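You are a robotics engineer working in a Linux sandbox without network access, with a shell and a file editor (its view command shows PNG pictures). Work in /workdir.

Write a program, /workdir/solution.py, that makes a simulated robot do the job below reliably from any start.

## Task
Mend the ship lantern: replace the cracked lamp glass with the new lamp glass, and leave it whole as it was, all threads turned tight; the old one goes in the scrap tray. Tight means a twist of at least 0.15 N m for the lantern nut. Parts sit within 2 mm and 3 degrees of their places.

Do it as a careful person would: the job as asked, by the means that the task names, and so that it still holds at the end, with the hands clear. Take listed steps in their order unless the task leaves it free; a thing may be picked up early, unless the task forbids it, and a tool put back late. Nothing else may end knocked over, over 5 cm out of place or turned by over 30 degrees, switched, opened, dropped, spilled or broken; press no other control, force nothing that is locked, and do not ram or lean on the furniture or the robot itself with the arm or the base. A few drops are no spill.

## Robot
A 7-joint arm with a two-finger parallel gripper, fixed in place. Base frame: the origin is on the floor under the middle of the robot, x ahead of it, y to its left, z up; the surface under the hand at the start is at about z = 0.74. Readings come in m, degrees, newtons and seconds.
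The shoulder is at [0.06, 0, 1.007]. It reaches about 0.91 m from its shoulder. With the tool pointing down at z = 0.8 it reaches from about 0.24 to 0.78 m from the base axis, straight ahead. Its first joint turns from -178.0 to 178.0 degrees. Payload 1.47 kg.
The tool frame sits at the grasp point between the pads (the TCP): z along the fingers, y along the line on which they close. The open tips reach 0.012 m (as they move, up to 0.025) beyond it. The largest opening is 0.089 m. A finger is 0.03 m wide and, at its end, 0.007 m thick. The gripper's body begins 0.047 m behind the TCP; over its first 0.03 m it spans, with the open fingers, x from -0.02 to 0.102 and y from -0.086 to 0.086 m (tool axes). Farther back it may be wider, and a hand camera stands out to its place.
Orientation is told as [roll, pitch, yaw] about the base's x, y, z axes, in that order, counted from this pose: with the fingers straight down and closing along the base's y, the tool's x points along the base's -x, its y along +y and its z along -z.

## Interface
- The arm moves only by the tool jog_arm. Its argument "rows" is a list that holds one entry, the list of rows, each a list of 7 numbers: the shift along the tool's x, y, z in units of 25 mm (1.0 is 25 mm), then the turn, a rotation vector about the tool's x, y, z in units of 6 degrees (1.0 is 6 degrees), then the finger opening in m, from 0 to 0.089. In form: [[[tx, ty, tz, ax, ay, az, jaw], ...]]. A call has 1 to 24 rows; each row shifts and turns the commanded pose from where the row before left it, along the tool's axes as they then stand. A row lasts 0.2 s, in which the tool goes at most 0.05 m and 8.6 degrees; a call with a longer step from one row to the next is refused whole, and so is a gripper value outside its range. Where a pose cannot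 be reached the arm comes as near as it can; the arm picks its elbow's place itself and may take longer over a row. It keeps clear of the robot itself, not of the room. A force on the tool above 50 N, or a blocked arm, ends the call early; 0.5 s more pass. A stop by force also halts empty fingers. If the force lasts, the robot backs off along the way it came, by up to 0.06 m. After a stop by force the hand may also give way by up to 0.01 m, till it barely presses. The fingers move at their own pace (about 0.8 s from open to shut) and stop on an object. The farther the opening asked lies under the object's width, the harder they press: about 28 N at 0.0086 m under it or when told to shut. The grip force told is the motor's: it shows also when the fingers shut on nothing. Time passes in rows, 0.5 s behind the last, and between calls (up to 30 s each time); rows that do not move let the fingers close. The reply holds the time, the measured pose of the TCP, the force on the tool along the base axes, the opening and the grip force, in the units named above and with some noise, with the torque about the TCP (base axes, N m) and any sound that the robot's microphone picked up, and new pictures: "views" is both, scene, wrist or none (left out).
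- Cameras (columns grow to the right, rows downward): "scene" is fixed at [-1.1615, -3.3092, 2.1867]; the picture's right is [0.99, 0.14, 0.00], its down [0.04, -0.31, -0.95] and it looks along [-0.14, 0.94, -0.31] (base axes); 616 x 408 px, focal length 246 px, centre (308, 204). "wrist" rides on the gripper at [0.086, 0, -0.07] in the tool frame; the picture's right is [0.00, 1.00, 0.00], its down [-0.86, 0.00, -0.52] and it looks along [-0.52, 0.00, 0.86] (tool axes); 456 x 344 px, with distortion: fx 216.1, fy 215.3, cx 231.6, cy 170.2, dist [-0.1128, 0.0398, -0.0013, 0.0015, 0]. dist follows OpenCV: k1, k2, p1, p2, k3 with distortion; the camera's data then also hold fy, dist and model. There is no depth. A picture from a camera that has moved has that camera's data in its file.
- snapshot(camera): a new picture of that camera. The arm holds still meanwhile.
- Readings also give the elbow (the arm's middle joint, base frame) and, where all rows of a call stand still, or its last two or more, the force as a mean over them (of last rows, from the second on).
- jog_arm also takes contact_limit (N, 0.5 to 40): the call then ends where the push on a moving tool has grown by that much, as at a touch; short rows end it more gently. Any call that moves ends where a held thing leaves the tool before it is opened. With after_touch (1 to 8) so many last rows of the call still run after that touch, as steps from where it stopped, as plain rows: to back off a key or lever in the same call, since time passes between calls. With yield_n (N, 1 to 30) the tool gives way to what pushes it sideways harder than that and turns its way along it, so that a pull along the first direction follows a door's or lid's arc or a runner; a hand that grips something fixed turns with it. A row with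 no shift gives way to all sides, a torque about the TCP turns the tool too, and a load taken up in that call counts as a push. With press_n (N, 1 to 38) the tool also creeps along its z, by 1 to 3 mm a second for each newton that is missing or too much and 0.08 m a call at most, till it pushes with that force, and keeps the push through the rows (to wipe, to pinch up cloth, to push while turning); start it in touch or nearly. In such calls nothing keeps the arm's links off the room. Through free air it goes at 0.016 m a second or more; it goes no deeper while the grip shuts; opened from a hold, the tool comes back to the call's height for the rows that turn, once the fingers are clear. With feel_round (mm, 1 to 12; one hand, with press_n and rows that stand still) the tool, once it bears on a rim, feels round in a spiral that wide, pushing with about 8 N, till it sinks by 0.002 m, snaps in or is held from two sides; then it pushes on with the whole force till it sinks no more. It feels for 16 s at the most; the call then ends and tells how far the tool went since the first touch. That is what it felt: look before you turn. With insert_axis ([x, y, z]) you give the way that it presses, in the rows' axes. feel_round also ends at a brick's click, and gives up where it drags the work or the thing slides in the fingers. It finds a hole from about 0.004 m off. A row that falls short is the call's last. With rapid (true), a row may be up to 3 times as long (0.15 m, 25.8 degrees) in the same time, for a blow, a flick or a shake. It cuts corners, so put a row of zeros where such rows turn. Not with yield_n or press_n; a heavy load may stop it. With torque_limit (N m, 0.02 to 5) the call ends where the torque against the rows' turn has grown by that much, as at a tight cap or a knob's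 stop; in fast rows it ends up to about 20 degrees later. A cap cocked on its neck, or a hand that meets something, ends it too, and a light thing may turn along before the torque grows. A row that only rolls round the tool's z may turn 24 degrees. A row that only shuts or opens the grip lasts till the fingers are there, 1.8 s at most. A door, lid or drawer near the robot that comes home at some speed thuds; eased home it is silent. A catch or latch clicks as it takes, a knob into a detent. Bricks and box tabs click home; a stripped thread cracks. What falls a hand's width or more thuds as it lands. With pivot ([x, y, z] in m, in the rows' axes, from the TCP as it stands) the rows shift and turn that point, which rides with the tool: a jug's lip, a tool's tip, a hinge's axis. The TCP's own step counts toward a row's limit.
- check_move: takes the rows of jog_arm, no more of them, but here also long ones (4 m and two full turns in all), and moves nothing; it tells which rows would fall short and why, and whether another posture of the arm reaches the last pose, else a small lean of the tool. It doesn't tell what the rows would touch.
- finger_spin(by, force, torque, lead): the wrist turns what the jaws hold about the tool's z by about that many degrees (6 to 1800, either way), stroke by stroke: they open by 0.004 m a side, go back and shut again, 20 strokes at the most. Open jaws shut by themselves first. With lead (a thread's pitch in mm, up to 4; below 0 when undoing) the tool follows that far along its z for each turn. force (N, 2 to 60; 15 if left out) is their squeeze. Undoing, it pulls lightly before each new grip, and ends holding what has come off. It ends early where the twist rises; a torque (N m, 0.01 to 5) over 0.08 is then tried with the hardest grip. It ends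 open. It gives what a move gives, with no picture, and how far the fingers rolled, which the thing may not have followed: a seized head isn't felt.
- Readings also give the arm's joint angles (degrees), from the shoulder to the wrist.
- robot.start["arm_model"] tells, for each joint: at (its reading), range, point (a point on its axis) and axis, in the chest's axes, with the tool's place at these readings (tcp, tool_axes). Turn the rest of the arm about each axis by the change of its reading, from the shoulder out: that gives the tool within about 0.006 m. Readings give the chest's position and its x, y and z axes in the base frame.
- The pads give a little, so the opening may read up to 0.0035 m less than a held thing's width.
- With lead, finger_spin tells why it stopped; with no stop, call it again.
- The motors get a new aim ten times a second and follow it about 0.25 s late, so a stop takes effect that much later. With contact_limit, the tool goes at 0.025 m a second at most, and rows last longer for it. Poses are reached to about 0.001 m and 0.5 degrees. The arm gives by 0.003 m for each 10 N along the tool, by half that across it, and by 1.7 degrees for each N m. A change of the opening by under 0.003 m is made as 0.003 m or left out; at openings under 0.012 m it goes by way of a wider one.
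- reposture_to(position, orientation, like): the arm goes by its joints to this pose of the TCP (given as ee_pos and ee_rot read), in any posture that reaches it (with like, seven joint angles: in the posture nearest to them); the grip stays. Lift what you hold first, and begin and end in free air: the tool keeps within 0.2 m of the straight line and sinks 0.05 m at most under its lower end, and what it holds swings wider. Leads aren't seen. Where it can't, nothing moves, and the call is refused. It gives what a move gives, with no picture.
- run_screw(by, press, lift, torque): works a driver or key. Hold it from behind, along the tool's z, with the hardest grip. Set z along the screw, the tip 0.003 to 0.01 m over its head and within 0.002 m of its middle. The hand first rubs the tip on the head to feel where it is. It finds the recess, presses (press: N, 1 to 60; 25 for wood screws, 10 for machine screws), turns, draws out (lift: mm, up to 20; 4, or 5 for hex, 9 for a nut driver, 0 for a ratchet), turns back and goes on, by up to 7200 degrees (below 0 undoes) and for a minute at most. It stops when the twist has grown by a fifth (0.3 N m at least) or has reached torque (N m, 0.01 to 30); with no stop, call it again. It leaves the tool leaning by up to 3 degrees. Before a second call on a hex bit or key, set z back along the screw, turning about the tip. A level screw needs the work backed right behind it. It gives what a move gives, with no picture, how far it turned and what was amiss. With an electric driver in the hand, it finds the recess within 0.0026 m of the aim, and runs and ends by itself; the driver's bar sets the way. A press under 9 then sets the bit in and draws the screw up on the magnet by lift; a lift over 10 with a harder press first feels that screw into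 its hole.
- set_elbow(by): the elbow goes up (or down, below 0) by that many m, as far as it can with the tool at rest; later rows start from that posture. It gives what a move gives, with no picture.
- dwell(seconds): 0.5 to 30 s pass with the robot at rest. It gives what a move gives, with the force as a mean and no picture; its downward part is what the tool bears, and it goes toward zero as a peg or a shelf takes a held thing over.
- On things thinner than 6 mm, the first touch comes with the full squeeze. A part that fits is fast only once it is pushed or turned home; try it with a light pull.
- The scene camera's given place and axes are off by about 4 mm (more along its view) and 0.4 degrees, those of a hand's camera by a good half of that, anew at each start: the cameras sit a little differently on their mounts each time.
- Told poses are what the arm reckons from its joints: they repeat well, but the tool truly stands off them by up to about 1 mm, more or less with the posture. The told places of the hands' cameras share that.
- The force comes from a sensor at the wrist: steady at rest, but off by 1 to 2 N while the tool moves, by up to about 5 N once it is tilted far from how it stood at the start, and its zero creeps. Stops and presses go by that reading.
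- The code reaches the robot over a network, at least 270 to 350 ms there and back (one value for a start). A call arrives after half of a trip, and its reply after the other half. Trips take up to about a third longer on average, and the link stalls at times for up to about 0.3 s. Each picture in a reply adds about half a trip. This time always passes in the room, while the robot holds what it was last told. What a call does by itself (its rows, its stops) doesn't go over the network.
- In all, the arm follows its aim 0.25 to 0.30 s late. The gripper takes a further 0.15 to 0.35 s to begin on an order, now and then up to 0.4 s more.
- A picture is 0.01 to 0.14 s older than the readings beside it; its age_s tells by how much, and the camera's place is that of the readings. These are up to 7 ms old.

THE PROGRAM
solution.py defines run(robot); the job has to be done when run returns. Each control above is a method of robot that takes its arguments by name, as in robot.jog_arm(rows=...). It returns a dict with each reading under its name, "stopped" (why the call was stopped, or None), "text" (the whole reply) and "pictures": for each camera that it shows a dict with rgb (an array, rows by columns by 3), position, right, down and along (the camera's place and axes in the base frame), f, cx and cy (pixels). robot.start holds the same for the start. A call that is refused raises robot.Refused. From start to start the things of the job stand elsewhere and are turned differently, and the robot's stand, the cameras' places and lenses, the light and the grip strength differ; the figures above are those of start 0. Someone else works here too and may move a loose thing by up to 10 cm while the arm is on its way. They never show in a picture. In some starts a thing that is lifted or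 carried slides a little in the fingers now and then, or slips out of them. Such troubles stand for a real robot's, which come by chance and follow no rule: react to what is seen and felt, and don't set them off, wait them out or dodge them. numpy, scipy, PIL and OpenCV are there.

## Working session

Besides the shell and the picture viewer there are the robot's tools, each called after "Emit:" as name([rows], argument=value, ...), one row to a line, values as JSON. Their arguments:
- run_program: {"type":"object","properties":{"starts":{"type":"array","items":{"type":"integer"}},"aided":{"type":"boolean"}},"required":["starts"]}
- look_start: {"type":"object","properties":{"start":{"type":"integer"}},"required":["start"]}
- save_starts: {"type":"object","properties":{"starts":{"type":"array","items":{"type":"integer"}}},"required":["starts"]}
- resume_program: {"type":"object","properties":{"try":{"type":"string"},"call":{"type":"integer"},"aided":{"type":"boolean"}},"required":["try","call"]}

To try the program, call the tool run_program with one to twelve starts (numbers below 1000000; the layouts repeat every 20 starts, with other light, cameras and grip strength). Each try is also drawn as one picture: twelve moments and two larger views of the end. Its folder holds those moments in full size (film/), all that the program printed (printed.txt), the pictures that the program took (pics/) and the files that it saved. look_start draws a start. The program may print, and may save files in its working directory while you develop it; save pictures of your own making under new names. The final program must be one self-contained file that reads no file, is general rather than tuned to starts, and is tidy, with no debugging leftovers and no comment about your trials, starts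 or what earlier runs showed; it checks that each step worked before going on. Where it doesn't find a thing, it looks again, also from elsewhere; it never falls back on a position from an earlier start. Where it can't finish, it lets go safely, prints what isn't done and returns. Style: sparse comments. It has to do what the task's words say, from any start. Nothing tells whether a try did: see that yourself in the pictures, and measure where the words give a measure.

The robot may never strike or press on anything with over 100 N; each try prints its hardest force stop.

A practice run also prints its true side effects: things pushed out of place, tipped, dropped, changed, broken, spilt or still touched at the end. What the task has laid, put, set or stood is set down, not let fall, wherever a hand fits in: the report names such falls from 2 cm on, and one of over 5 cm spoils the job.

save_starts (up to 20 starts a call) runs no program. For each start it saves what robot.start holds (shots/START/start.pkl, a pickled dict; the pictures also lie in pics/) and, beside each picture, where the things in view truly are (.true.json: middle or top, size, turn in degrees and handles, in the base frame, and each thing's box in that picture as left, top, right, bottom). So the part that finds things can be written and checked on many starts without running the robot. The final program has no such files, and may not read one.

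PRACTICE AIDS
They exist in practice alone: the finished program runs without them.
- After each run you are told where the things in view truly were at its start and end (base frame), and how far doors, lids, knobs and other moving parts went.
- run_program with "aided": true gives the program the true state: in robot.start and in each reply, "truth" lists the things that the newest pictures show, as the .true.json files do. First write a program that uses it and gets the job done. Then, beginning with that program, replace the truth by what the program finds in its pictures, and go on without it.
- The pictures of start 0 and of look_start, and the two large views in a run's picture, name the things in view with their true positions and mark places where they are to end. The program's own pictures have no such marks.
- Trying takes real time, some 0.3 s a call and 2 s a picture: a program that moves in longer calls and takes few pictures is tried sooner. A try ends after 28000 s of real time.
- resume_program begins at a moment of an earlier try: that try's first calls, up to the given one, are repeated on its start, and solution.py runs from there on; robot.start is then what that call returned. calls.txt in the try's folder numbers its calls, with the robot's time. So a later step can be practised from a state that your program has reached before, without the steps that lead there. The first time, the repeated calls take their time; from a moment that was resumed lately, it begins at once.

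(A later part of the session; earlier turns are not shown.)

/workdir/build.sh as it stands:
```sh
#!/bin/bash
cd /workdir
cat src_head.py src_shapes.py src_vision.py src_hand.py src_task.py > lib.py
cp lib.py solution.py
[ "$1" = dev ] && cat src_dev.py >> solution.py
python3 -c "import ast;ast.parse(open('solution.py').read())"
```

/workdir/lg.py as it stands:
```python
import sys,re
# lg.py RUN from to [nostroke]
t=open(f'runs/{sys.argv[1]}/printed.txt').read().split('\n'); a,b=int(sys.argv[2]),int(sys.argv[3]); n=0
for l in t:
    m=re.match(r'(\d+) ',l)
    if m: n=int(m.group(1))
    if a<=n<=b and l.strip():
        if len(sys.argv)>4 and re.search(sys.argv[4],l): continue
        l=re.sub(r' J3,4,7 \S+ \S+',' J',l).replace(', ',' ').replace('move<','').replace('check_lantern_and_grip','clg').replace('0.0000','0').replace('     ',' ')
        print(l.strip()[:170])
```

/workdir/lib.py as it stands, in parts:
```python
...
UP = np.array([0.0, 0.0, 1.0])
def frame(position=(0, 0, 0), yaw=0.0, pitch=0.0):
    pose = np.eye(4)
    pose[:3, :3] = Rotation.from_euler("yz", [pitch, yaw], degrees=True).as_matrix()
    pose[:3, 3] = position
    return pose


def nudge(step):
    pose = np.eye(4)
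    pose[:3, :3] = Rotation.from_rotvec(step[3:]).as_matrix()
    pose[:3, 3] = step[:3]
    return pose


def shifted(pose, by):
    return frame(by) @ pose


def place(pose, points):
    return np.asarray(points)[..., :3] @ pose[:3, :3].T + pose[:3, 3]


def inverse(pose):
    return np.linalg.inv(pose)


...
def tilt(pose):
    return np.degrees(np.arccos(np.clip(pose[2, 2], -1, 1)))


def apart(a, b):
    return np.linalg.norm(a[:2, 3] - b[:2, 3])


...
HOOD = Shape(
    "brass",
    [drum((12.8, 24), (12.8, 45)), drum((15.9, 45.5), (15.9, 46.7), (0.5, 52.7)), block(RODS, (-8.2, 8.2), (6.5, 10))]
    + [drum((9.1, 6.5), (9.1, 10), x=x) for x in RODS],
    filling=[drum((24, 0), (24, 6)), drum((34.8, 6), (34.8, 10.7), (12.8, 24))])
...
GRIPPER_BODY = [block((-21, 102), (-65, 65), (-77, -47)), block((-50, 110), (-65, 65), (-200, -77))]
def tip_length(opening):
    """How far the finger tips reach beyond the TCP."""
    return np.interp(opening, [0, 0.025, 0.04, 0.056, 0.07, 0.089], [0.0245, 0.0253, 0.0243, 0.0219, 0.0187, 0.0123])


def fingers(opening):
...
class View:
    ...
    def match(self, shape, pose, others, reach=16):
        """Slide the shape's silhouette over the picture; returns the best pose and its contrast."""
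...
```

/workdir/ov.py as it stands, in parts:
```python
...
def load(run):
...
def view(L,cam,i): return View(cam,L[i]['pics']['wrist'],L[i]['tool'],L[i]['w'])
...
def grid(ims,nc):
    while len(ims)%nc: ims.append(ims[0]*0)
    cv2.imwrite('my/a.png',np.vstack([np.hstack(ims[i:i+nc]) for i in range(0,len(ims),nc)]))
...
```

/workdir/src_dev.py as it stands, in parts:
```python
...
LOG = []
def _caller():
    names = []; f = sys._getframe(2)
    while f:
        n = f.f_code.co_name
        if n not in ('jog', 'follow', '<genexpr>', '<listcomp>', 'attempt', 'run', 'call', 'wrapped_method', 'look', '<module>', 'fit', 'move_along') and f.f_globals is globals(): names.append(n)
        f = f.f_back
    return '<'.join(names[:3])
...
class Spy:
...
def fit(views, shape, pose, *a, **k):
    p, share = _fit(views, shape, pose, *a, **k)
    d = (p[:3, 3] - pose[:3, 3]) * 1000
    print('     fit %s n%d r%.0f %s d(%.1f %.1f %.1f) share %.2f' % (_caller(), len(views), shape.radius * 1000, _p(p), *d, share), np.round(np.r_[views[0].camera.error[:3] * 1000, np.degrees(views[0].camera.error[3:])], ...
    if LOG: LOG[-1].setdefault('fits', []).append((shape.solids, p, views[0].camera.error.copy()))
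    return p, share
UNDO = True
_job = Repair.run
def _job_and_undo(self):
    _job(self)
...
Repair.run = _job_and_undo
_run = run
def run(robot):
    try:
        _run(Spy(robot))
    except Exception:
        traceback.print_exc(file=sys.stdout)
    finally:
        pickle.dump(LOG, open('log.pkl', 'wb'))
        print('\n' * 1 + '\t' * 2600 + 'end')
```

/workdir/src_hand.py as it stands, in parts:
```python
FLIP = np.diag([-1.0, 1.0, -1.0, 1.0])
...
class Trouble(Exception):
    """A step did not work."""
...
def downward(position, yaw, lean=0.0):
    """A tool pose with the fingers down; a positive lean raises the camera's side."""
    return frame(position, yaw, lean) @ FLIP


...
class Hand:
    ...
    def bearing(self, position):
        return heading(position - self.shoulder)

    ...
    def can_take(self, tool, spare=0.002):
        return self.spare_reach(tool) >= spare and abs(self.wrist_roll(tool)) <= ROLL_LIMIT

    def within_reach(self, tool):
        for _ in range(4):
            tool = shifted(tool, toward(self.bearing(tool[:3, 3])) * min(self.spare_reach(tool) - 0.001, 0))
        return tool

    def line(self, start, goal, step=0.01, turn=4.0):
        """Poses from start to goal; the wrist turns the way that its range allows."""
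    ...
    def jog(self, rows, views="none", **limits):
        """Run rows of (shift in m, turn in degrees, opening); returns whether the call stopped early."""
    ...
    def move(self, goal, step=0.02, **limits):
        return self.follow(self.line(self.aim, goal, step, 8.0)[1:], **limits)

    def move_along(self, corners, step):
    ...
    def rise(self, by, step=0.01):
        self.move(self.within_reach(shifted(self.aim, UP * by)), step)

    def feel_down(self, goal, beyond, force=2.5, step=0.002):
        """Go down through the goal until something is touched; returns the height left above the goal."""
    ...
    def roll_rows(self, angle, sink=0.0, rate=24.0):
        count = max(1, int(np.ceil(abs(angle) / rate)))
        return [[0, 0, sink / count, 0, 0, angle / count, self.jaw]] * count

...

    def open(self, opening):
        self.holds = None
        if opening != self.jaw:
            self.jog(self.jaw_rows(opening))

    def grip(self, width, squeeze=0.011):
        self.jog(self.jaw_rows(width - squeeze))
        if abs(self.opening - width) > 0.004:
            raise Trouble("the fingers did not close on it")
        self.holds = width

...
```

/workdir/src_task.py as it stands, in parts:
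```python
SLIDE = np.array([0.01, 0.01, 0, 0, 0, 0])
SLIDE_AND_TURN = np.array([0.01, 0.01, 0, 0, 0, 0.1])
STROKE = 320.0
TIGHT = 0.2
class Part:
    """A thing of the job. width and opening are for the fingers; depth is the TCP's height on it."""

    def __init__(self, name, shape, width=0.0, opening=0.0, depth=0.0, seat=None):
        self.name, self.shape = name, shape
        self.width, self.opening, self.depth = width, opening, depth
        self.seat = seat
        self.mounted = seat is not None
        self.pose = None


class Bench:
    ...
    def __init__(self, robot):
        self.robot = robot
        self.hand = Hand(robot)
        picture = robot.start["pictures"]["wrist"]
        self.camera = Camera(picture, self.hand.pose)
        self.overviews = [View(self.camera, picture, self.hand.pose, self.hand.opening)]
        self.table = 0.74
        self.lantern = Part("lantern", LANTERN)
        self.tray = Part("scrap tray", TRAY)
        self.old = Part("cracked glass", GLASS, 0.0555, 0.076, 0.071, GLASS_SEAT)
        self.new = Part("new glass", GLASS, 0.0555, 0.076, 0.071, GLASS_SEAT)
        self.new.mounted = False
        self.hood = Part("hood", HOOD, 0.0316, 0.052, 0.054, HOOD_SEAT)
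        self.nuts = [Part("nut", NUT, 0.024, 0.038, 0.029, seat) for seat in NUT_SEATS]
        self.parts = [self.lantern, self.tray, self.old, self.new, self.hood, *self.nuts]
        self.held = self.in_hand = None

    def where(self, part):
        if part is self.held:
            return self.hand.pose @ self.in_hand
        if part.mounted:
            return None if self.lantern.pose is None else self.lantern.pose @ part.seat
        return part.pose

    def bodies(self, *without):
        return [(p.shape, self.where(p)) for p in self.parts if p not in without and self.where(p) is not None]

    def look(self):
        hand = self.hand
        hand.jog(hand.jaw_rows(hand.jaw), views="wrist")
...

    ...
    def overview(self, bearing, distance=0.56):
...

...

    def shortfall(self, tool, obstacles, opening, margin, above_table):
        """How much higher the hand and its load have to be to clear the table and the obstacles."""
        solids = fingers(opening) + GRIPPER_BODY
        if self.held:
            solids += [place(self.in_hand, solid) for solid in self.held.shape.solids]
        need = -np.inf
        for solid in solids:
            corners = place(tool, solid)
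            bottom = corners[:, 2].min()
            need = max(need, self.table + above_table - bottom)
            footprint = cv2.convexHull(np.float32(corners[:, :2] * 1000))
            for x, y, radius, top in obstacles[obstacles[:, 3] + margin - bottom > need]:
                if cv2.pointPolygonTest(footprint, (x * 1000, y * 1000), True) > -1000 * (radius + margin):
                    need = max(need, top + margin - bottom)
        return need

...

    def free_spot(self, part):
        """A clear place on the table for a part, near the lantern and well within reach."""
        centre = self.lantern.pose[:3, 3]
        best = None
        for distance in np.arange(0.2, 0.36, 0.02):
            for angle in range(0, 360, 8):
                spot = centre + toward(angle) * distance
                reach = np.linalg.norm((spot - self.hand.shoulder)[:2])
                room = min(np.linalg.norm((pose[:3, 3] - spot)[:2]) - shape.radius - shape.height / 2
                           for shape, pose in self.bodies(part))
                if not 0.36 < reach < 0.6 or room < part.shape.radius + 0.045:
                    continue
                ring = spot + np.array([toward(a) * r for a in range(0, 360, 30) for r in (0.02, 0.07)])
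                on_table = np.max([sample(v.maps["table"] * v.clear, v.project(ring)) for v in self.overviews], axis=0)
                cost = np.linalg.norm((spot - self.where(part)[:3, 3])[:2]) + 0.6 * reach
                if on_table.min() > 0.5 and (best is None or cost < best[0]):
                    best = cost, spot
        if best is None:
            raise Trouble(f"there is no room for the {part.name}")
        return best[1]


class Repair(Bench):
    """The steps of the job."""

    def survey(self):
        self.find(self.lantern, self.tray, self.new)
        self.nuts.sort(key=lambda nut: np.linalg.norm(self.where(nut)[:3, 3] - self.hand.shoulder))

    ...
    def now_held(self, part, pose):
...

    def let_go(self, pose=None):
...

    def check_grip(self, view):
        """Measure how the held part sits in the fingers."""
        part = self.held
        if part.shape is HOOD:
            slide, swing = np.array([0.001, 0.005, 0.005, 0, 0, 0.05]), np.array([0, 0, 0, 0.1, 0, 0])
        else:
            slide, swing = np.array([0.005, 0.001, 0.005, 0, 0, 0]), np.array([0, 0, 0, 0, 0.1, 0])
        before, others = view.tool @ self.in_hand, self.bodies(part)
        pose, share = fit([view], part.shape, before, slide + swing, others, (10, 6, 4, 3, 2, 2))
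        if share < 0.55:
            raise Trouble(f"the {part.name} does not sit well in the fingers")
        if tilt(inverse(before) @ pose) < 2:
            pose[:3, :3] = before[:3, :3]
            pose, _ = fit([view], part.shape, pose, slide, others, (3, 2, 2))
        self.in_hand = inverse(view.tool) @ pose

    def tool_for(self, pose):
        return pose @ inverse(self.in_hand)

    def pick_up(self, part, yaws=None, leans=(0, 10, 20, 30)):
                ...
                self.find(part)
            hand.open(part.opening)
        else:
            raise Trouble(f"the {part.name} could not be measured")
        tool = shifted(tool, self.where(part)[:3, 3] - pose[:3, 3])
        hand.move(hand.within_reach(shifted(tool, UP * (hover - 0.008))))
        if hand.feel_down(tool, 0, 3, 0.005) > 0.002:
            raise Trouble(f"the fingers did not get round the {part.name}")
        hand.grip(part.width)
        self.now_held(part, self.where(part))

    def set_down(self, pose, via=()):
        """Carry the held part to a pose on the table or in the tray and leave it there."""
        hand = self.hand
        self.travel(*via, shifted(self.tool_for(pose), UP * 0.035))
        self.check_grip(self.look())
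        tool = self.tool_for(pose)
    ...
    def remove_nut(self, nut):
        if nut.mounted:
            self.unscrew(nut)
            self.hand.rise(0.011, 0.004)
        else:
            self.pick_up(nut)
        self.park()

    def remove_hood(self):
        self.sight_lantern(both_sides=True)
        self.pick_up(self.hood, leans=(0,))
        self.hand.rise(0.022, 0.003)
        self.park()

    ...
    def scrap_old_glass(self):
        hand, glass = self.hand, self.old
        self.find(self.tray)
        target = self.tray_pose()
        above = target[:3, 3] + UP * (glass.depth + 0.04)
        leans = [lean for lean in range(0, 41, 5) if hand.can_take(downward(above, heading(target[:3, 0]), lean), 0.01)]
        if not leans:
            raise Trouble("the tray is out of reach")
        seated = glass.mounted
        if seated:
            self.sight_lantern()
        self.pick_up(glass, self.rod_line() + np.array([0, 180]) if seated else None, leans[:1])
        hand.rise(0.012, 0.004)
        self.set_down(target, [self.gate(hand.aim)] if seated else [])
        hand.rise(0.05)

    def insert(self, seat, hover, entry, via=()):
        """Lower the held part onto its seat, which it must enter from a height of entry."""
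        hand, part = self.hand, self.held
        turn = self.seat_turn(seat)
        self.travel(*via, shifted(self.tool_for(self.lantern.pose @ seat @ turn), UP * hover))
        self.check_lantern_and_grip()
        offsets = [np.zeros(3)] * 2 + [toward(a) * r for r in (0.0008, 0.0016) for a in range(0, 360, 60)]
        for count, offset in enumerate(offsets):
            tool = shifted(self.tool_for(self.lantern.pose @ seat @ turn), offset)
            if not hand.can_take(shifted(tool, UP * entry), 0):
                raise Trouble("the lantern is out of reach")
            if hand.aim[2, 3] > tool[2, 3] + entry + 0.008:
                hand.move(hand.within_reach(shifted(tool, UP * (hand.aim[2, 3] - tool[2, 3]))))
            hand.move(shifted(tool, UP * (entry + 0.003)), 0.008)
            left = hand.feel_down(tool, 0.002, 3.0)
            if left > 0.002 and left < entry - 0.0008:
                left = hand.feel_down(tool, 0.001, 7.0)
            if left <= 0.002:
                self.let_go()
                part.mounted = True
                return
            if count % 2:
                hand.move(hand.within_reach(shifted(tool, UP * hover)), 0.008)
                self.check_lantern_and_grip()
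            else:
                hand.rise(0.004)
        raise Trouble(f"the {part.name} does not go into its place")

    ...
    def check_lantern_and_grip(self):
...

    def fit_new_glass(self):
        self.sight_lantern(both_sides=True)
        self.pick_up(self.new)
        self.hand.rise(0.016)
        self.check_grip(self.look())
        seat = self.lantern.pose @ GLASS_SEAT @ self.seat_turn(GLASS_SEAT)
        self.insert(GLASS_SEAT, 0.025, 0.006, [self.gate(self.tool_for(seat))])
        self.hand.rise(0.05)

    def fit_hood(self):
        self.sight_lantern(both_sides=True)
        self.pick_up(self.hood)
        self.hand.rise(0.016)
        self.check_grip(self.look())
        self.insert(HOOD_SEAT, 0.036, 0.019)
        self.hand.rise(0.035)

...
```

```bash
cd /workdir && ls -la --time-style=full-iso runs/014_start*/log.pkl runs/014_start*/solution.py | cut -c30-; echo; python3 lg.py 014_start1 0 14 | cut -c1-200; grep -n "trying\|not done\|Trace\|Error" runs/014_start*/printed.txt | cut -c1-200; grep UNDO runs/014_start*/printed.txt; python3 lg.py 014_start3 98 200 'open<'
```

```text
8031 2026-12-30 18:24:30.957541020 +0000 runs/014_start1/log.pkl
3289 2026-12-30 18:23:23.879447204 +0000 runs/014_start1/solution.py
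3044 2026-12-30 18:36:50.833568062 +0000 runs/014_start2/log.pkl
3289 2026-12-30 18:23:25.568180453 +0000 runs/014_start2/solution.py
1001 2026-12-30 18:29:48.337552620 +0000 runs/014_start3/log.pkl
3289 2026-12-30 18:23:24.949748210 +0000 runs/014_start3/solution.py
4394 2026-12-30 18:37:33.953569638 +0000 runs/014_start4/log.pkl
3289 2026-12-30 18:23:25.139422619 +0000 runs/014_start4/solution.py

TRUE ship lantern[0.459 -0.513 0.799] y-151 t0; new[0.592 -0.326 0.777] y22 t0; hood[0.459 -0.513 0.86] y-151 t0; scrap tray[0.26 -0.7 0.744] y-98 tNone
1 1s open<overview<find [0.4545 -0.0472 1.0552] [-0.1 -0.1 -0.1] F[0.1 -0.1 0.1] Mz0.00 w0.0887/0 J -153
2 3s travel<overview<find [0.4524 -0.1482 1.0594] [0.1 7.3 37.7] F[0.1 0.2 0.2] Mz0.00 w0.0887/0 J -176  ['out of reach approached as far as the arm can: row 6 (row 6: jo
3 PIC 1 overview<find<survey [0.4523 -0.1483 1.0597] w0.0887 F[-0.2 0.1 0.1]
TRUE cracked[0.459 -0.513 0.801] y-151 t0
fit spot<find<survey n1 r29 (0.5895 -0.3258 0.7400 y0.0 t0.0) d(-1.7 0.8 0.0) share 0.96
4 6s travel<overview<find [0.4523 -0.1483 1.0596] [0.0 7.5 37.6] F[-0.1 0.0 0.0] Mz0.01 w0.0887/0 J -176  ['out of reach approached as far as the arm can: row 1 (row 1: j
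5 PIC 2 overview<find<survey [0.4523 -0.1483 1.0596] w0.0887 F[0.0 0.1 0.1]
6 8s travel<overview<find [0.4523 -0.1483 1.0596] [0.0 7.5 37.6] F[-0.2 0.1 0.3] Mz0.01 w0.0887/0 J -176  ['out of reach approached as far as the arm can: row 1 (row 1: j
7 PIC 3 overview<find<survey [0.4523 -0.1483 1.0596] w0.0887 F[0.0 0.2 0.1]
8 11s travel<overview<find [0.4523 -0.1483 1.0596] [0.0 7.5 37.6] F[-0.1 0.2 0.3] Mz0.01 w0.0887/0 J -176  ['out of reach approached as far as the arm can: row 1 (row 1: 
9 PIC 4 overview<find<survey [0.4523 -0.1483 1.0596] w0.0887 F[0.0 0.0 0.3]
10 13s travel<overview<find [0.4523 -0.1483 1.0596] [0.0 7.5 37.6] F[0.0 0.1 0.3] Mz0.00 w0.0887/0 J -176  ["out of reach approached as far as the arm can: row 1 (row 1: 
11 PIC 5 overview<find<survey [0.4523 -0.1483 1.0596] w0.0887 F[-0.1 0.0 0.2]
12 16s travel<overview<find [0.4523 -0.1483 1.0596] [0.0 7.5 37.6] F[-0.2 0.3 0.4] Mz0.01 w0.0887/0 J -176  ['out of reach approached as far as the arm can: row 1 (row 1:
13 PIC 6 overview<find<survey [0.4523 -0.1483 1.0596] w0.0887 F[-0.2 0.1 0.3]
14 18s travel<overview<find [0.4523 -0.1483 1.0596] [0.0 7.5 37.6] F[-0.2 0.0 0.3] Mz0.01 w0.0887/0 J -176  ['out of reach approached as far as the arm can: row 1 (row 1:
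runs/014_start1/printed.txt:19:trying again: the lantern is not to be seen
runs/014_start1/printed.txt:37:trying again: the lantern is not to be seen
runs/014_start1/printed.txt:54:trying again: the lantern is not to be seen
runs/014_start1/printed.txt:71:not done: the lantern is not to be seen
runs/014_start3/printed.txt:151:trying again: the cracked glass does not sit well in the fingers
runs/014_start3/printed.txt:157:not done: the cracked glass does not sit well in the fingers
runs/014_start2/printed.txt:UNDO [-0.24, -0.22, -0.21, -0.16, -0.15, -0.12, -0.13, -0.07, -0.07]
runs/014_start2/printed.txt:UNDO [0.04, 0.08, -0.05, -0.17, -0.23, -0.22, -0.23, -0.15, -0.15]
runs/014_start4/printed.txt:UNDO [-0.26, -0.17, -0.15, -0.21, -0.19, -0.08, -0.1, -0.12, -0.1]
runs/014_start4/printed.txt:UNDO [-0.12, -0.11, -0.1, -0.09, -0.04, -0.06, -0.04, 0.01, 0.04]
99 259s rise<park [0.3514 -0.2357 0.8307] [0.1 0.1 152.5] F[0.1 0.1 0.1] Mz0.01 w0.0525/0 J -7
100 PIC 18 park<remove_hood<_job_and_undo [0.3513 -0.2358 0.8304] w0.0525 F[0.3 0.0 0.0]
TRUE hood[0.352 -0.236 0.767] y-114 t0
fit measure<park<remove_hood n1 r62 (0.3524 -0.2360 0.7400 y66.5 t0.0) d(-0.6 -1.0 0.0) share 0.82
102 266s travel<overview<find [0.2085 -0.5406 1.0702] [-0.4 26.9 105.5] F[0.4 -0.3 0.8] Mz0.00 w0.0888/0 J 5
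103 PIC 19 overview<find<scrap_old_glass [0.2087 -0.5403 1.07] w0.0888 F[0.3 0.0 1.3]
fit spot<find<scrap_old_glass n1 r89 (0.2700 -0.7527 0.7400 y53.6 t0.0) d(-1.6 2.6 0.0) share 0.91
104 270s travel<sight_lantern<scrap_old_glass [0.4341 -0.5649 0.9148] [-0.1 -0.2 156.9] F[0.2 0.1 0.4] Mz0.01 w0.0888/0 J -44
105 PIC 20 sight_lantern<scrap_old_glass<_job_and_undo [0.4342 -0.5649 0.9155] w0.0888 F[0.0 0.1 0.3]
fit measure<sight_lantern<scrap_old_glass n1 r66 (0.4355 -0.5646 0.7400 y67.3 t0.0) d(0.3 0.2 0.0) share 0.92
107 276s travel<pick_up<scrap_old_glass [0.4348 -0.5645 0.8746] [-0.1 14.9 67.2] F[0.2 -0.6 0.5] Mz0.02 w0.0759/0 J 42
108 PIC 21 pick_up<scrap_old_glass<_job_and_undo [0.4349 -0.5646 0.8753] w0.0759 F[0.6 -0.3 0.6]
fit measure<pick_up<scrap_old_glass n1 r66 (0.4355 -0.5649 0.7400 y67.2 t0.0) d(-0.0 -0.3 0.0) share 0.91
109 278s pick_up<scrap_old_glass [0.4347 -0.5653 0.8675] [-0.2 14.9 67.3] F[0.1 -0.7 0.5] Mz0.01 w0.0759/0 J 42
110 280s feel_down<pick_up [0.4358 -0.565 0.8353] [-0.2 14.8 67.3] F[0.1 -0.5 0.5] Mz0.02 w0.0759/0 J 41
111 282s grip<pick_up<scrap_old_glass [0.4358 -0.5651 0.8355] [-0.2 14.9 67.3] F[0.4 -0.5 0.6] Mz0.01 w0.0561/26 J 41
112 284s rise<scrap_old_glass [0.4358 -0.5649 0.8485] [-0.3 14.9 67.3] F[0.1 0.2 1.1] Mz0.02 w0.0561/11 J 41
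113 289s travel<set_down<scrap_old_glass [0.2756 -0.7119 0.8479] [-0.5 15.1 100.0] F[0.5 -0.2 -0.6] Mz0.01 w0.0561/26 J -9
114 291s travel<set_down<scrap_old_glass [0.268 -0.7438 0.8492] [-0.4 14.7 105.4] F[0.2 0.2 -0.4] Mz0.02 w0.0561/26 J -11
115 PIC 22 set_down<scrap_old_glass<_job_and_undo [0.2679 -0.7437 0.8501] w0.0561 F[0.1 -0.1 -0.5]
TRUE cracked[0.268 -0.742 0.803] y-75 t3; scrap tray[0.246 -0.838 0.744] y-116 tNone; scrap tray[0.246 -0.838 0.754] y-116 t0
fit check_grip<set_down<scrap_old_glass n1 r29 (0.2677 -0.7436 0.7786 y105.4 t0.1) d(0.0 0.0 0.0) share 0.00
trying again: the cracked glass does not sit well in the fingers
116 293s rise<recover [0.2673 -0.7438 0.8703] [-0.3 14.8 105.8] F[0.2 -0.2 -0.2] Mz0.02 w0.0561/26 J -11
117 297s travel<set_down<park [0.1965 -0.5822 0.8455] [-0.4 15.0 103.3] F[0.1 -0.2 -0.2] Mz0.02 w0.0561/26 J -26
118 PIC 23 set_down<park<recover [0.1964 -0.5824 0.8459] w0.0561 F[0.1 -0.1 -0.4]
TRUE cracked[0.196 -0.581 0.799] y-77 t3
fit check_grip<set_down<park n1 r29 (0.1965 -0.5810 0.7705 y103.2 t2.5) d(0.1 1.5 -3.9) share 0.43
not done: the cracked glass does not sit well in the fingers
end
```

```bash
cd /workdir
for s in 2 4; do python3 - <<E
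import re
out=[]
for l in open('runs/014_start$s/printed.txt'):
    m=re.match(r'(\d+) \d+s (\S+) \[(.*?)\] \[(.*?)\] F\[(.*?)\] Mz(\S+) w(\S+) J3,4,7 \S+ \S+ (\S+) (\S*)',l)
    if m and 'tighten' in m.group(2): out.append('%s:%s Mz%s w%s %s'%(m.group(1),m.group(4).split(', ')[2],m.group(6),m.group(7)[3:],m.group(9)))
print(' | '.join(out))
E
done; grep -c "feel_down<insert" runs/014_start[24]/printed.txt; python3 lg.py 014_start4 130 235 'open<|travel|stroke|roll_to|sight_lant|tighten|rise<|pick_up' | cut -c1-140; python3 ov.py 014_start3 22,23 2 130,90,390,350
```

```text
194:-72.5 Mz0.00 w347/0  | 195:-72.5 Mz-0.01 w231/28  | 196:87.1 Mz0.01 w231/28  | 197:14.8 Mz-0.16 w231/28 TORQUE | 198:12.4 Mz0.17 w231/28  | 199:9.9 Mz0.25 w231/28  | 200:6.7 Mz0.31 w231/28  | 201:6.1 Mz0.00 w385/0  | 236:-81.2 Mz-0.02 w347/0  | 237:-81.2 Mz-0.02 w231/28  | 238:78.9 Mz-0.04 w231/28  | 239:33.1 Mz-0.12 w231/28 TORQUE | 240:30.4 Mz0.08 w231/28  | 241:27.6 Mz0.16 w231/29  | 242:24.8 Mz0.22 w231/28  | 243:21.8 Mz0.23 w231/28  | 244:19.0 Mz0.29 w231/28  | 245:18.3 Mz-0.02 w374/0 
218:-67.7 Mz0.00 w344/0  | 219:-67.0 Mz-0.01 w233/28  | 220:93.1 Mz0.02 w233/28  | 221:32.7 Mz-0.11 w233/28 TORQUE | 222:30.2 Mz0.18 w233/29  | 223:27.3 Mz0.21 w233/28  | 224:24.4 Mz0.24 w233/27  | 225:21.5 Mz0.34 w233/28  | 226:20.9 Mz-0.01 w377/0  | 263:-75.0 Mz0.00 w348/0  | 264:-75.0 Mz-0.01 w233/28  | 265:85.0 Mz-0.03 w233/27  | 266:7.1 Mz-0.08 w233/28 TORQUE | 267:4.2 Mz0.07 w233/28  | 268:1.5 Mz0.12 w233/29  | 269:-1.7 Mz0.24 w233/28  | 270:-4.3 Mz0.27 w233/28  | 271:-7.2 Mz0.30 w233/28  | 272:-7.9 Mz-0.01 w377/0 
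runs/014_start2/printed.txt:4
runs/014_start4/printed.txt:20
133 PIC 26 fit_new_glass<_job_and_undo [0.6583 -0.369 0.8275] w0.0559 F[0.6 0.1 -1.2]
TRUE new[0.657 -0.368 0.793] y59 t0
fit check_grip<fit_new_glass<_job_and_undo n1 r29 (0.6570 -0.3682 0.7555 y148.3 t0.3) d(0.2 -0.4 -0.2) share 0.96
fit check_grip<fit_new_glass<_job_and_undo n1 r29 (0.6569 -0.3682 0.7556 y148.3 t0.0) d(-0.0 0.0 0.1) share 0.97
136 PIC 27 clg<insert<fit_new_glass [0.4751 -0.5165 0.8613] w0.0559 F[0.9 0.2 -0.9]
TRUE new[0.476 -0.515 0.827] y-19 t0
fit check_grip<clg<insert n1 r29 (0.4756 -0.5150 0.7893 y70.1 t0.3) d(-0.1 -0.2 -0.0) share 1.00
fit check_grip<clg<insert n1 r29 (0.4756 -0.5148 0.7894 y70.1 t0.2) d(0.0 0.1 0.1) share 1.00
fit measure<clg<insert n1 r66 (0.4751 -0.5149 0.7402 y70.6 t0.0) d(0.1 -0.0 0.0) share 0.93
137 347s insert<fit_new_glass [0.4751 -0.5165 0.8612] [0.0 -0.2 70.1] F[0.8 0.2 -0.9] Mz-0.01 w0.0559/28 J 55
138 349s insert<fit_new_glass [0.4756 -0.5168 0.8457] [0.0 -0.2 70.1] F[0.8 0.3 -0.9] Mz-0.01 w0.0559/28 J 55
139 351s feel_down<insert [0.4755 -0.5168 0.8359] [0.0 -0.2 70.1] F[1.0 -0.1 1.6] Mz-0.01 w0.0559/28 J 55
TRUE new[0.476 -0.515 0.801] y-19 t0
155 PIC 31 fit_hood<_job_and_undo [0.1946 -0.363 0.8104] w0.0314 F[0.5 0.2 -1.7]
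TRUE hood[0.194 -0.363 0.782] y-110 t0
fit check_grip<fit_hood<_job_and_undo n1 r62 (0.1939 -0.3630 0.7558 y69.7 t0.6) d(-0.0 1.0 0.1) share 0.95
fit check_grip<fit_hood<_job_and_undo n1 r62 (0.1940 -0.3630 0.7557 y69.7 t0.0) d(0.0 0.0 -0.1) share 0.95
157 PIC 32 clg<insert<fit_hood [0.4759 -0.5152 0.9239] w0.0314 F[0.4 0.2 -1.5]
TRUE hood[0.475 -0.515 0.896] y-109 t0
fit check_grip<clg<insert n1 r62 (0.4751 -0.5152 0.8693 y70.2 t0.7) d(-0.0 0.0 0.1) share 0.94
fit check_grip<clg<insert n1 r62 (0.4752 -0.5152 0.8692 y70.2 t0.1) d(0.0 -0.0 -0.1) share 0.94
fit measure<clg<insert n1 r66 (0.4750 -0.5150 0.7402 y70.1 t0.0) d(-0.1 -0.2 0.0) share 0.93
158 391s insert<fit_hood [0.4761 -0.5154 0.9245] [-0.1 0.0 159.2] F[0.5 0.2 -1.5] Mz-0.01 w0.0314/26 J -35
159 392s insert<fit_hood [0.4758 -0.5152 0.9098] [-0.2 0.0 159.2] F[0.6 0.3 -1.2] Mz-0.01 w0.0314/27 J -35
160 396s feel_down<insert [0.4762 -0.5157 0.8881] [-0.2 0.0 159.2] F[0.1 0.3 0.3] Mz0.00 w0.0314/27 J -35 TOUCH
TRUE hood[0.476 -0.515 0.86] y-110 t0
175 PIC 36 fit_nut<_job_and_undo [0.4023 -0.3291 0.7855] w0.0233 F[0.5 0.2 -0.4]
TRUE nut[0.401 -0.328 0.763] y158 t0
fit check_grip<fit_nut<_job_and_undo n1 r12 (0.4009 -0.3278 0.7561 y135.7 t1.1) d(-0.0 0.7 -0.3) share 0.88
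fit check_grip<fit_nut<_job_and_undo n1 r12 (0.4013 -0.3282 0.7566 y135.7 t0.0) d(0.4 -0.4 0.5) share 0.87
177 PIC 37 clg<insert<fit_nut [0.4944 -0.4669 0.907] w0.0233 F[0.5 0.3 -0.5]
TRUE nut[0.493 -0.465 0.885] y152 t0
fit check_grip<clg<insert n1 r12 (0.4931 -0.4654 0.8777 y129.9 t0.9) d(-0.3 0.4 -0.4) share 0.96
fit check_grip<clg<insert n1 r12 (0.4935 -0.4658 0.8781 y129.9 t0.1) d(0.3 -0.4 0.4) share 0.96
fit measure<clg<insert n1 r66 (0.4750 -0.5154 0.7402 y69.7 t0.0) d(-0.2 -0.4 0.0) share 0.86
178 429s insert<fit_nut [0.4947 -0.468 0.9066] [0.0 -0.2 129.4] F[0.7 0.4 -0.3] Mz-0.01 w0.0233/27 J -5
179 430s insert<fit_nut [0.4945 -0.467 0.8898] [0.0 -0.3 129.4] F[0.4 1.1 -0.4] Mz-0.01 w0.0233/28 J -6
180 432s feel_down<insert [0.4953 -0.4673 0.886] [0.0 -0.3 129.4] F[0.1 1.0 0.1] Mz-0.01 w0.0233/28 J -6 TOUCH
181 434s feel_down<insert [0.4953 -0.4673 0.886] [0.0 -0.3 129.4] F[0.2 1.0 -0.2] Mz-0.01 w0.0233/28 J -6 TOUCH
182 435s feel_down<insert [0.4952 -0.4672 0.8858] [0.0 -0.3 129.4] F[0.6 0.6 -0.2] Mz0.00 w0.0233/27 J -6 TOUCH
183 437s feel_down<insert [0.4951 -0.4671 0.8858] [0.0 -0.3 129.4] F[0.0 1.3 0.2] Mz0.00 w0.0233/27 J -6 TOUCH
185 439s insert<fit_nut [0.4951 -0.4671 0.8898] [0.0 -0.2 129.4] F[0.8 0.4 -0.9] Mz-0.01 w0.0233/28 J -6
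186 441s feel_down<insert [0.4951 -0.4672 0.8858] [0.0 -0.3 129.4] F[0.6 0.7 -0.1] Mz0.00 w0.0233/28 J -6 TOUCH
187 442s feel_down<insert [0.495 -0.4672 0.8857] [0.0 -0.3 129.4] F[0.4 0.8 0.0] Mz-0.01 w0.0233/27 J -6 TOUCH
188 444s feel_down<insert [0.4949 -0.4671 0.8856] [0.0 -0.3 129.4] F[0.2 1.1 0.1] Mz-0.01 w0.0233/27 J -6 TOUCH
189 446s feel_down<insert [0.4949 -0.467 0.8855] [0.0 -0.3 129.4] F[0.3 1.0 0.0] Mz-0.01 w0.0233/28 J -6 TOUCH
190 447s insert<fit_nut [0.4953 -0.4676 0.907] [0.0 -0.3 129.4] F[0.9 0.6 -0.6] Mz-0.01 w0.0233/28 J -5
191 PIC 38 clg<insert<fit_nut [0.4954 -0.4675 0.9073] w0.0233 F[0.8 0.7 -0.4]
TRUE nut[0.494 -0.466 0.885] y151 t1
fit check_grip<clg<insert n1 r12 (0.4941 -0.4659 0.8780 y129.4 t0.8) d(-0.3 0.5 -0.4) share 0.96
fit check_grip<clg<insert n1 r12 (0.4944 -0.4663 0.8783 y129.4 t0.1) d(0.3 -0.4 0.4) share 0.96
fit measure<clg<insert n1 r66 (0.4751 -0.5152 0.7402 y69.7 t0.0) d(0.1 0.1 0.0) share 0.84
192 450s insert<fit_nut [0.4963 -0.4669 0.9071] [0.0 -0.2 129.4] F[0.9 0.5 -0.6] Mz0.00 w0.0233/28 J -5
193 451s insert<fit_nut [0.4965 -0.4673 0.8902] [0.0 -0.3 129.4] F[0.7 0.5 -0.2] Mz-0.01 w0.0233/28 J -5
194 453s feel_down<insert [0.4959 -0.4672 0.8865] [0.0 -0.3 129.4] F[0.0 1.1 0.0] Mz0.00 w0.0233/27 J -5 TOUCH
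195 455s feel_down<insert [0.4959 -0.4672 0.8865] [0.0 -0.3 129.4] F[0.0 0.8 0.0] Mz0.00 w0.0233/27 J -5 TOUCH
197 457s insert<fit_nut [0.4956 -0.4662 0.89] [0.0 -0.3 129.4] F[0.8 0.6 -0.5] Mz-0.01 w0.0233/28 J -5
198 458s feel_down<insert [0.4952 -0.4667 0.8857] [0.0 -0.3 129.4] F[0.0 0.5 -0.2] Mz0.00 w0.0233/28 J -5 TOUCH
199 460s feel_down<insert [0.4952 -0.4667 0.8856] [0.0 -0.3 129.4] F[-0.1 0.7 -0.1] Mz-0.01 w0.0233/27 J -6 TOUCH
200 462s feel_down<insert [0.4951 -0.4668 0.8856] [0.0 -0.3 129.4] F[-0.2 0.7 -0.1] Mz0.00 w0.0233/28 J -5 TOUCH
201 463s feel_down<insert [0.4949 -0.4666 0.8848] [0.0 -0.3 129.4] F[-0.3 0.8 -0.7] Mz0.00 w0.0233/28 J -5 TOUCH
202 465s feel_down<insert [0.4951 -0.4662 0.8793] [0.0 -0.3 129.4] F[-1.7 0.9 -0.7] Mz0.01 w0.0233/27 J -6
204 468s fit_nut<_job_and_undo [0.4942 -0.4667 0.8812] [0.0 -0.3 129.4] F[0.6 0.4 -0.2] Mz0.00 w0.0385/0 J -6
TRUE ship lantern[0.476 -0.514 0.799] y-111 t0; new[0.477 -0.514 0.801] y-19 t0; hood[0.477 -0.514 0.86] y-111 t0; nut[0.495 -0.464 0.851] y
```

View /workdir/my/a.png

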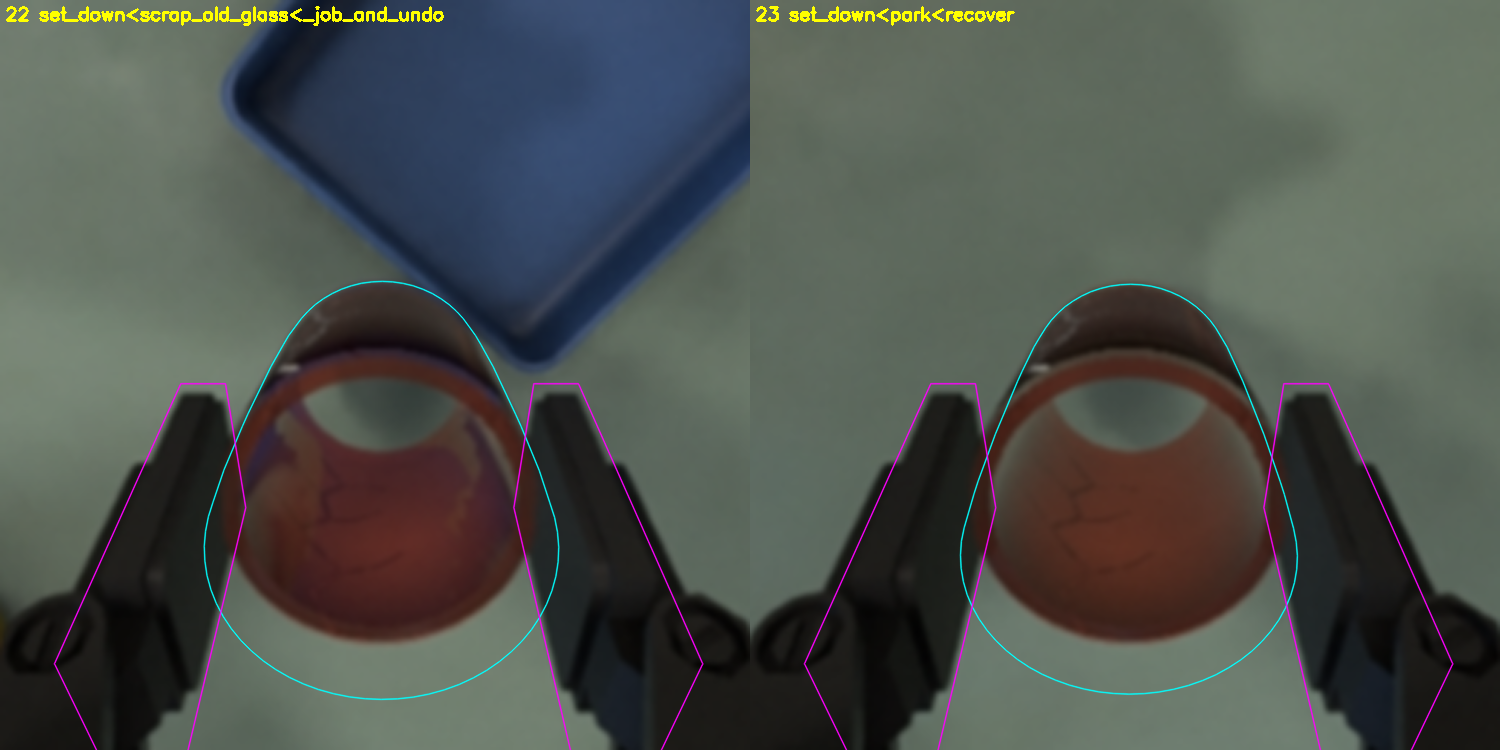

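```bash
cd /workdir
python3 - <<'E'
s=open('src_task.py').read()
def rep(a,b,new):
    global s
    i=s.index(a); j=s.index(b,i); s=s[:i]+new+s[j:]
s=s.replace("STROKE = 320.0","STROKE = 315.0")
rep('    def shortfall','    def free_spot','''    def shortfall(self, tool, obstacles, opening, beside, above):
        """How much higher the hand and its load have to be to clear the table and the obstacles."""
        solids = [(solid, above) for solid in fingers(opening) + GRIPPER_BODY]
        if self.held:
            solids += [(place(self.in_hand, solid), self.may_slide() + 0.005) for solid in self.held.shape.solids]
        need = -np.inf
        for solid, gap in solids:
            corners = place(tool, solid)
            bottom = corners[:, 2].min() - gap
            need = max(need, self.table - bottom)
            footprint = cv2.convexHull(np.float32(corners[:, :2] * 1000))
            for x, y, radius, top in obstacles[obstacles[:, 3] - bottom > need]:
                if cv2.pointPolygonTest(footprint, (x * 1000, y * 1000), True) > -1000 * (radius + beside):
                    need = max(need, top - bottom)
        return need

    def may_slide(self):
        """How far the held part can slide down before it leaves the fingers."""
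        return max(tip_length(self.held.width) - place(self.in_hand, UP * self.held.rim)[2], 0.004)

    def travel(self, *goals):
        """Go up, over and down to the last goal. A load stays as low as the things on the way allow."""
        hand = self.hand
        corners = [hand.aim, *goals]
        path = [pose for a, b in zip(corners, corners[1:]) for pose in hand.line(a, b, 0.01, 8.0)]
        obstacles = self.obstacles()
        levels = np.array([pose[2, 3] for pose in path])
        heights = levels + [self.shortfall(pose, obstacles, hand.opening, 0.01, 0.012) for pose in path]
        if self.held:
            heights[[0, -1]] = np.maximum(heights, levels)[[0, -1]]
            index = np.arange(len(path))
            heights = (heights - 0.012 * np.maximum(np.abs(index - index[:, None]) - 1, 0)).max(axis=1)
        else:
            above_all = self.table + 0.16 + tip_length(hand.opening) if apart(path[0], path[-1]) > 0.07 else 0
            heights = np.maximum(levels, max(heights.max(), above_all))
        raised = [shifted(pose, UP * rise) for pose, rise in zip(path, heights - levels)]
        hand.move_along([hand.within_reach(pose) for pose in raised + path[-1:]], 0.018 if self.held else 0.036)

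''')
s=s.replace('''    """A thing of the job. width and opening are for the fingers; depth is the TCP's height on it."""

    def __init__(self, name, shape, width=0.0, opening=0.0, depth=0.0, seat=None):
        self.name, self.shape = name, shape
        self.width, self.opening, self.depth = width, opening, depth
''','''    """A thing of the job. The fingers take it below its rim, with the TCP at a height of depth."""

    def __init__(self, name, shape, width=0.0, opening=0.0, rim=0.0, depth=0.0, seat=None):
        self.name, self.shape = name, shape
        self.width, self.opening, self.rim, self.depth = width, opening, rim, depth
''')
s=s.replace("0.0555, 0.076, 0.071","0.0555, 0.076, 0.075, 0.071").replace("0.0316, 0.052, 0.054","0.0316, 0.052, 0.047, 0.054").replace("0.024, 0.038, 0.029","0.024, 0.038, 0.014, 0.029")
s=s.replace('''    def survey(self):
''','''    def survey(self):
        self.hand.unwind()
''')
rep('        before, others = view.tool @ self.in_hand','        if tilt(inverse(before)','''        before, others = view.tool @ self.in_hand, self.bodies(part)
        pose, share = fit([view], part.shape, before, slide + swing, others)
        if share < 0.85:
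            guesses = [view.tool @ nudge([0, 0, 0, 0, np.radians(angle), 0]) @ inverse(view.tool) @ shifted(before, -UP * drop)
                       for drop in np.arange(-0.005, self.may_slide(), 0.005) for angle in (0, -4, 4, -9, 9)]
            fits = [fit([view], part.shape, guess, slide + swing, others, (8, 5, 3, 2, 2)) for guess in guesses]
            pose, share = max(fits + [(pose, share + 0.05)], key=lambda found: found[1])
        if share < 0.6:
            raise Trouble(f"the {part.name} does not sit well in the fingers")
''')
s=s.replace('''        hand.grip(part.width)
        self.now_held(part, self.where(part))
''','''        hand.grip(part.width)
        self.now_held(part, self.where(part))
        self.lift(0.022 if part.shape is HOOD else 0.016)

    def lift(self, by):
        self.hand.rise(by, 0.004)
        self.check_grip(self.look())
''')
s=s.replace("            self.hand.rise(0.011, 0.004)\n","            self.lift(0.013)\n")
s=s.replace("        self.hand.rise(0.022, 0.003)\n","").replace("        hand.rise(0.012, 0.004)\n","")
s=s.replace("        self.hand.rise(0.016)\n        self.check_grip(self.look())\n","").replace("        hand.rise(0.016)\n        self.check_grip(self.look())\n","")
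s=s.replace("GLASS_SEAT, 0.025, 0.006","GLASS_SEAT, 0.036, 0.006").replace("HOOD_SEAT, 0.036, 0.019","HOOD_SEAT, 0.039, 0.019")
rep('        offsets = [np.zeros(3)] * 2','        raise Trouble(f"the {part.name} does not go','''        grid = np.array([(x, y, 0) for x in range(-10, 11) for y in range(-10, 11)]) * 0.0003
        near = np.exp(-0.5 * (np.linalg.norm(grid - grid[:, None], axis=2) / 0.0007) ** 2)
        chance = np.exp(-0.5 * (np.linalg.norm(grid, axis=1) / 0.0009) ** 2)
        for count in range(1, 13):
            nominal = self.tool_for(self.lantern.pose @ seat @ turn)
            tool = shifted(nominal, grid[np.argmax(near @ chance)])
            if not hand.can_take(shifted(tool, UP * entry), 0):
                raise Trouble("the lantern is out of reach")
            hand.move(hand.within_reach(shifted(tool, UP * (hand.aim[2, 3] - tool[2, 3]))))
            hand.move(shifted(tool, UP * (entry + 0.003)), 0.008)
            left = hand.feel_down(tool, 0.002, 3.0)
            if 0.002 < left < entry:
                left = hand.feel_down(tool, 0.001, 8.0)
            if left <= 0.002:
                self.let_go()
                part.mounted = True
                return
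            missed = (hand.pose[:3, 3] - nominal[:3, 3]) * (1, 1, 0)
            chance *= 1 - 0.9 * near[np.linalg.norm(grid - missed, axis=1).argmin()]
            hand.rise(0.005)
            if count % 3 == 0:
                hand.move(hand.within_reach(shifted(tool, UP * hover)), 0.008)
                self.check_lantern_and_grip()
''')
open('src_task.py','w').write(s)

s=open('src_hand.py').read()
s=s.replace('''    def open(self''','''    def unwind(self):
        self.jog(self.roll_rows(-self.reading["joint angles"][6]))

    def open(self''')
open('src_hand.py','w').write(s)

s=open('src_dev.py').read()
s=s.replace("UNDO = True","UNDO = False")
s=s[:s.index('_run = run')]+'''_run = run
_recover = Repair.recover
def _stop_on_slip(self, trouble):
    if isinstance(trouble, Slipped) and STOP_ON_SLIP:
        print('SLIPPED', self.held.name); b = self.hand.bearing(self.hand.pose[:3, 3]); self.held = None
        self.look(); self.hand.rise(0.06); self.look(); self.overview(b); raise SystemError
    _recover(self, trouble)
STOP_ON_SLIP = True
Repair.recover = _stop_on_slip
def run(robot):
    out = sys.stdout; sys.stdout = open('log.txt', 'w')
    try:
        _run(Spy(robot))
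    except SystemError:
        pass
    except Exception:
        traceback.print_exc(file=sys.stdout)
    finally:
        sys.stdout.close(); sys.stdout = out
        pickle.dump(LOG, open('log.pkl', 'wb'))
        for l in open('log.txt'):
            if l.strip() and not l[0].isdigit() and not l.startswith('     '): print(l.rstrip()[:150])
'''
s=s.replace("    d = (p[:3, 3] - pose[:3, 3]) * 1000\n","    d = (p[:3, 3] - pose[:3, 3]) * 1000\n    if a[2:] == ((8, 5, 3, 2, 2),): return p, share\n")
s=s.replace("'fit', 'move_along')","'fit', 'move_along', '_job_and_undo', 'move')")
s=s.replace('''_job = Repair.run
''','''_grip = Repair.check_grip
def _check_grip(self, view):
    before = self.in_hand; _grip(self, view); d = inverse(before) @ self.in_hand
    print('     inhand', np.round(self.in_hand[:3, 3] * 1000, 1), 'tilt %.1f' % tilt(self.in_hand @ FLIP))
    if np.linalg.norm(d[:3, 3]) > 0.0025 or tilt(d) > 2: print('SLID', self.held.name, 'call', self.robot.n, np.round(d[:3, 3] * 1000, 1), round(tilt(d), 1))
Repair.check_grip = _check_grip
_job = Repair.run
''').replace("'_job_and_undo', ","'_job_and_undo', '_check_grip', ")
open('src_dev.py','w').write(s)
s=open('lg.py').read()
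s=s.replace("t=open(f'runs/{sys.argv[1]}/printed.txt')","import os\nf=f'runs/{sys.argv[1]}/log.txt'\nt=open(f if os.path.exists(f) else f'runs/{sys.argv[1]}/printed.txt')")
open('lg.py','w').write(s)
E
./build.sh dev; cat > t_s.py <<'E'
from ov import *
L,cam=load('014_start3'); cam.error=L[21]['fits'][-1][2]
class R: pass
r=R(); r.start=pickle.load(open('shots/3/start.pkl','rb')); b=Repair(r); b.camera=cam
b.tray.pose=frame((0.27,-0.756,.74),53)
import time
for i in (22,23):
    b.held=b.old; b.in_hand=inverse(downward((0,0,0.071),0,15)); v=view(L,cam,i); t=time.time()
    try: b.check_grip(v); p=v.tool@b.in_hand; print(place(p,UP*.0375),tilt(p),time.time()-t,b.may_slide())
    except Trouble as e: print(e)
E
python3 t_s.py
```

```text
[ 0.26783338 -0.74231812  0.80243291] 0.3522063730760583 0.2992873191833496 0.012455585646509757
[ 0.19644386 -0.58115532  0.7992295 ] 3.8562659276851936 0.34573936462402344 0.012696257513705098
```

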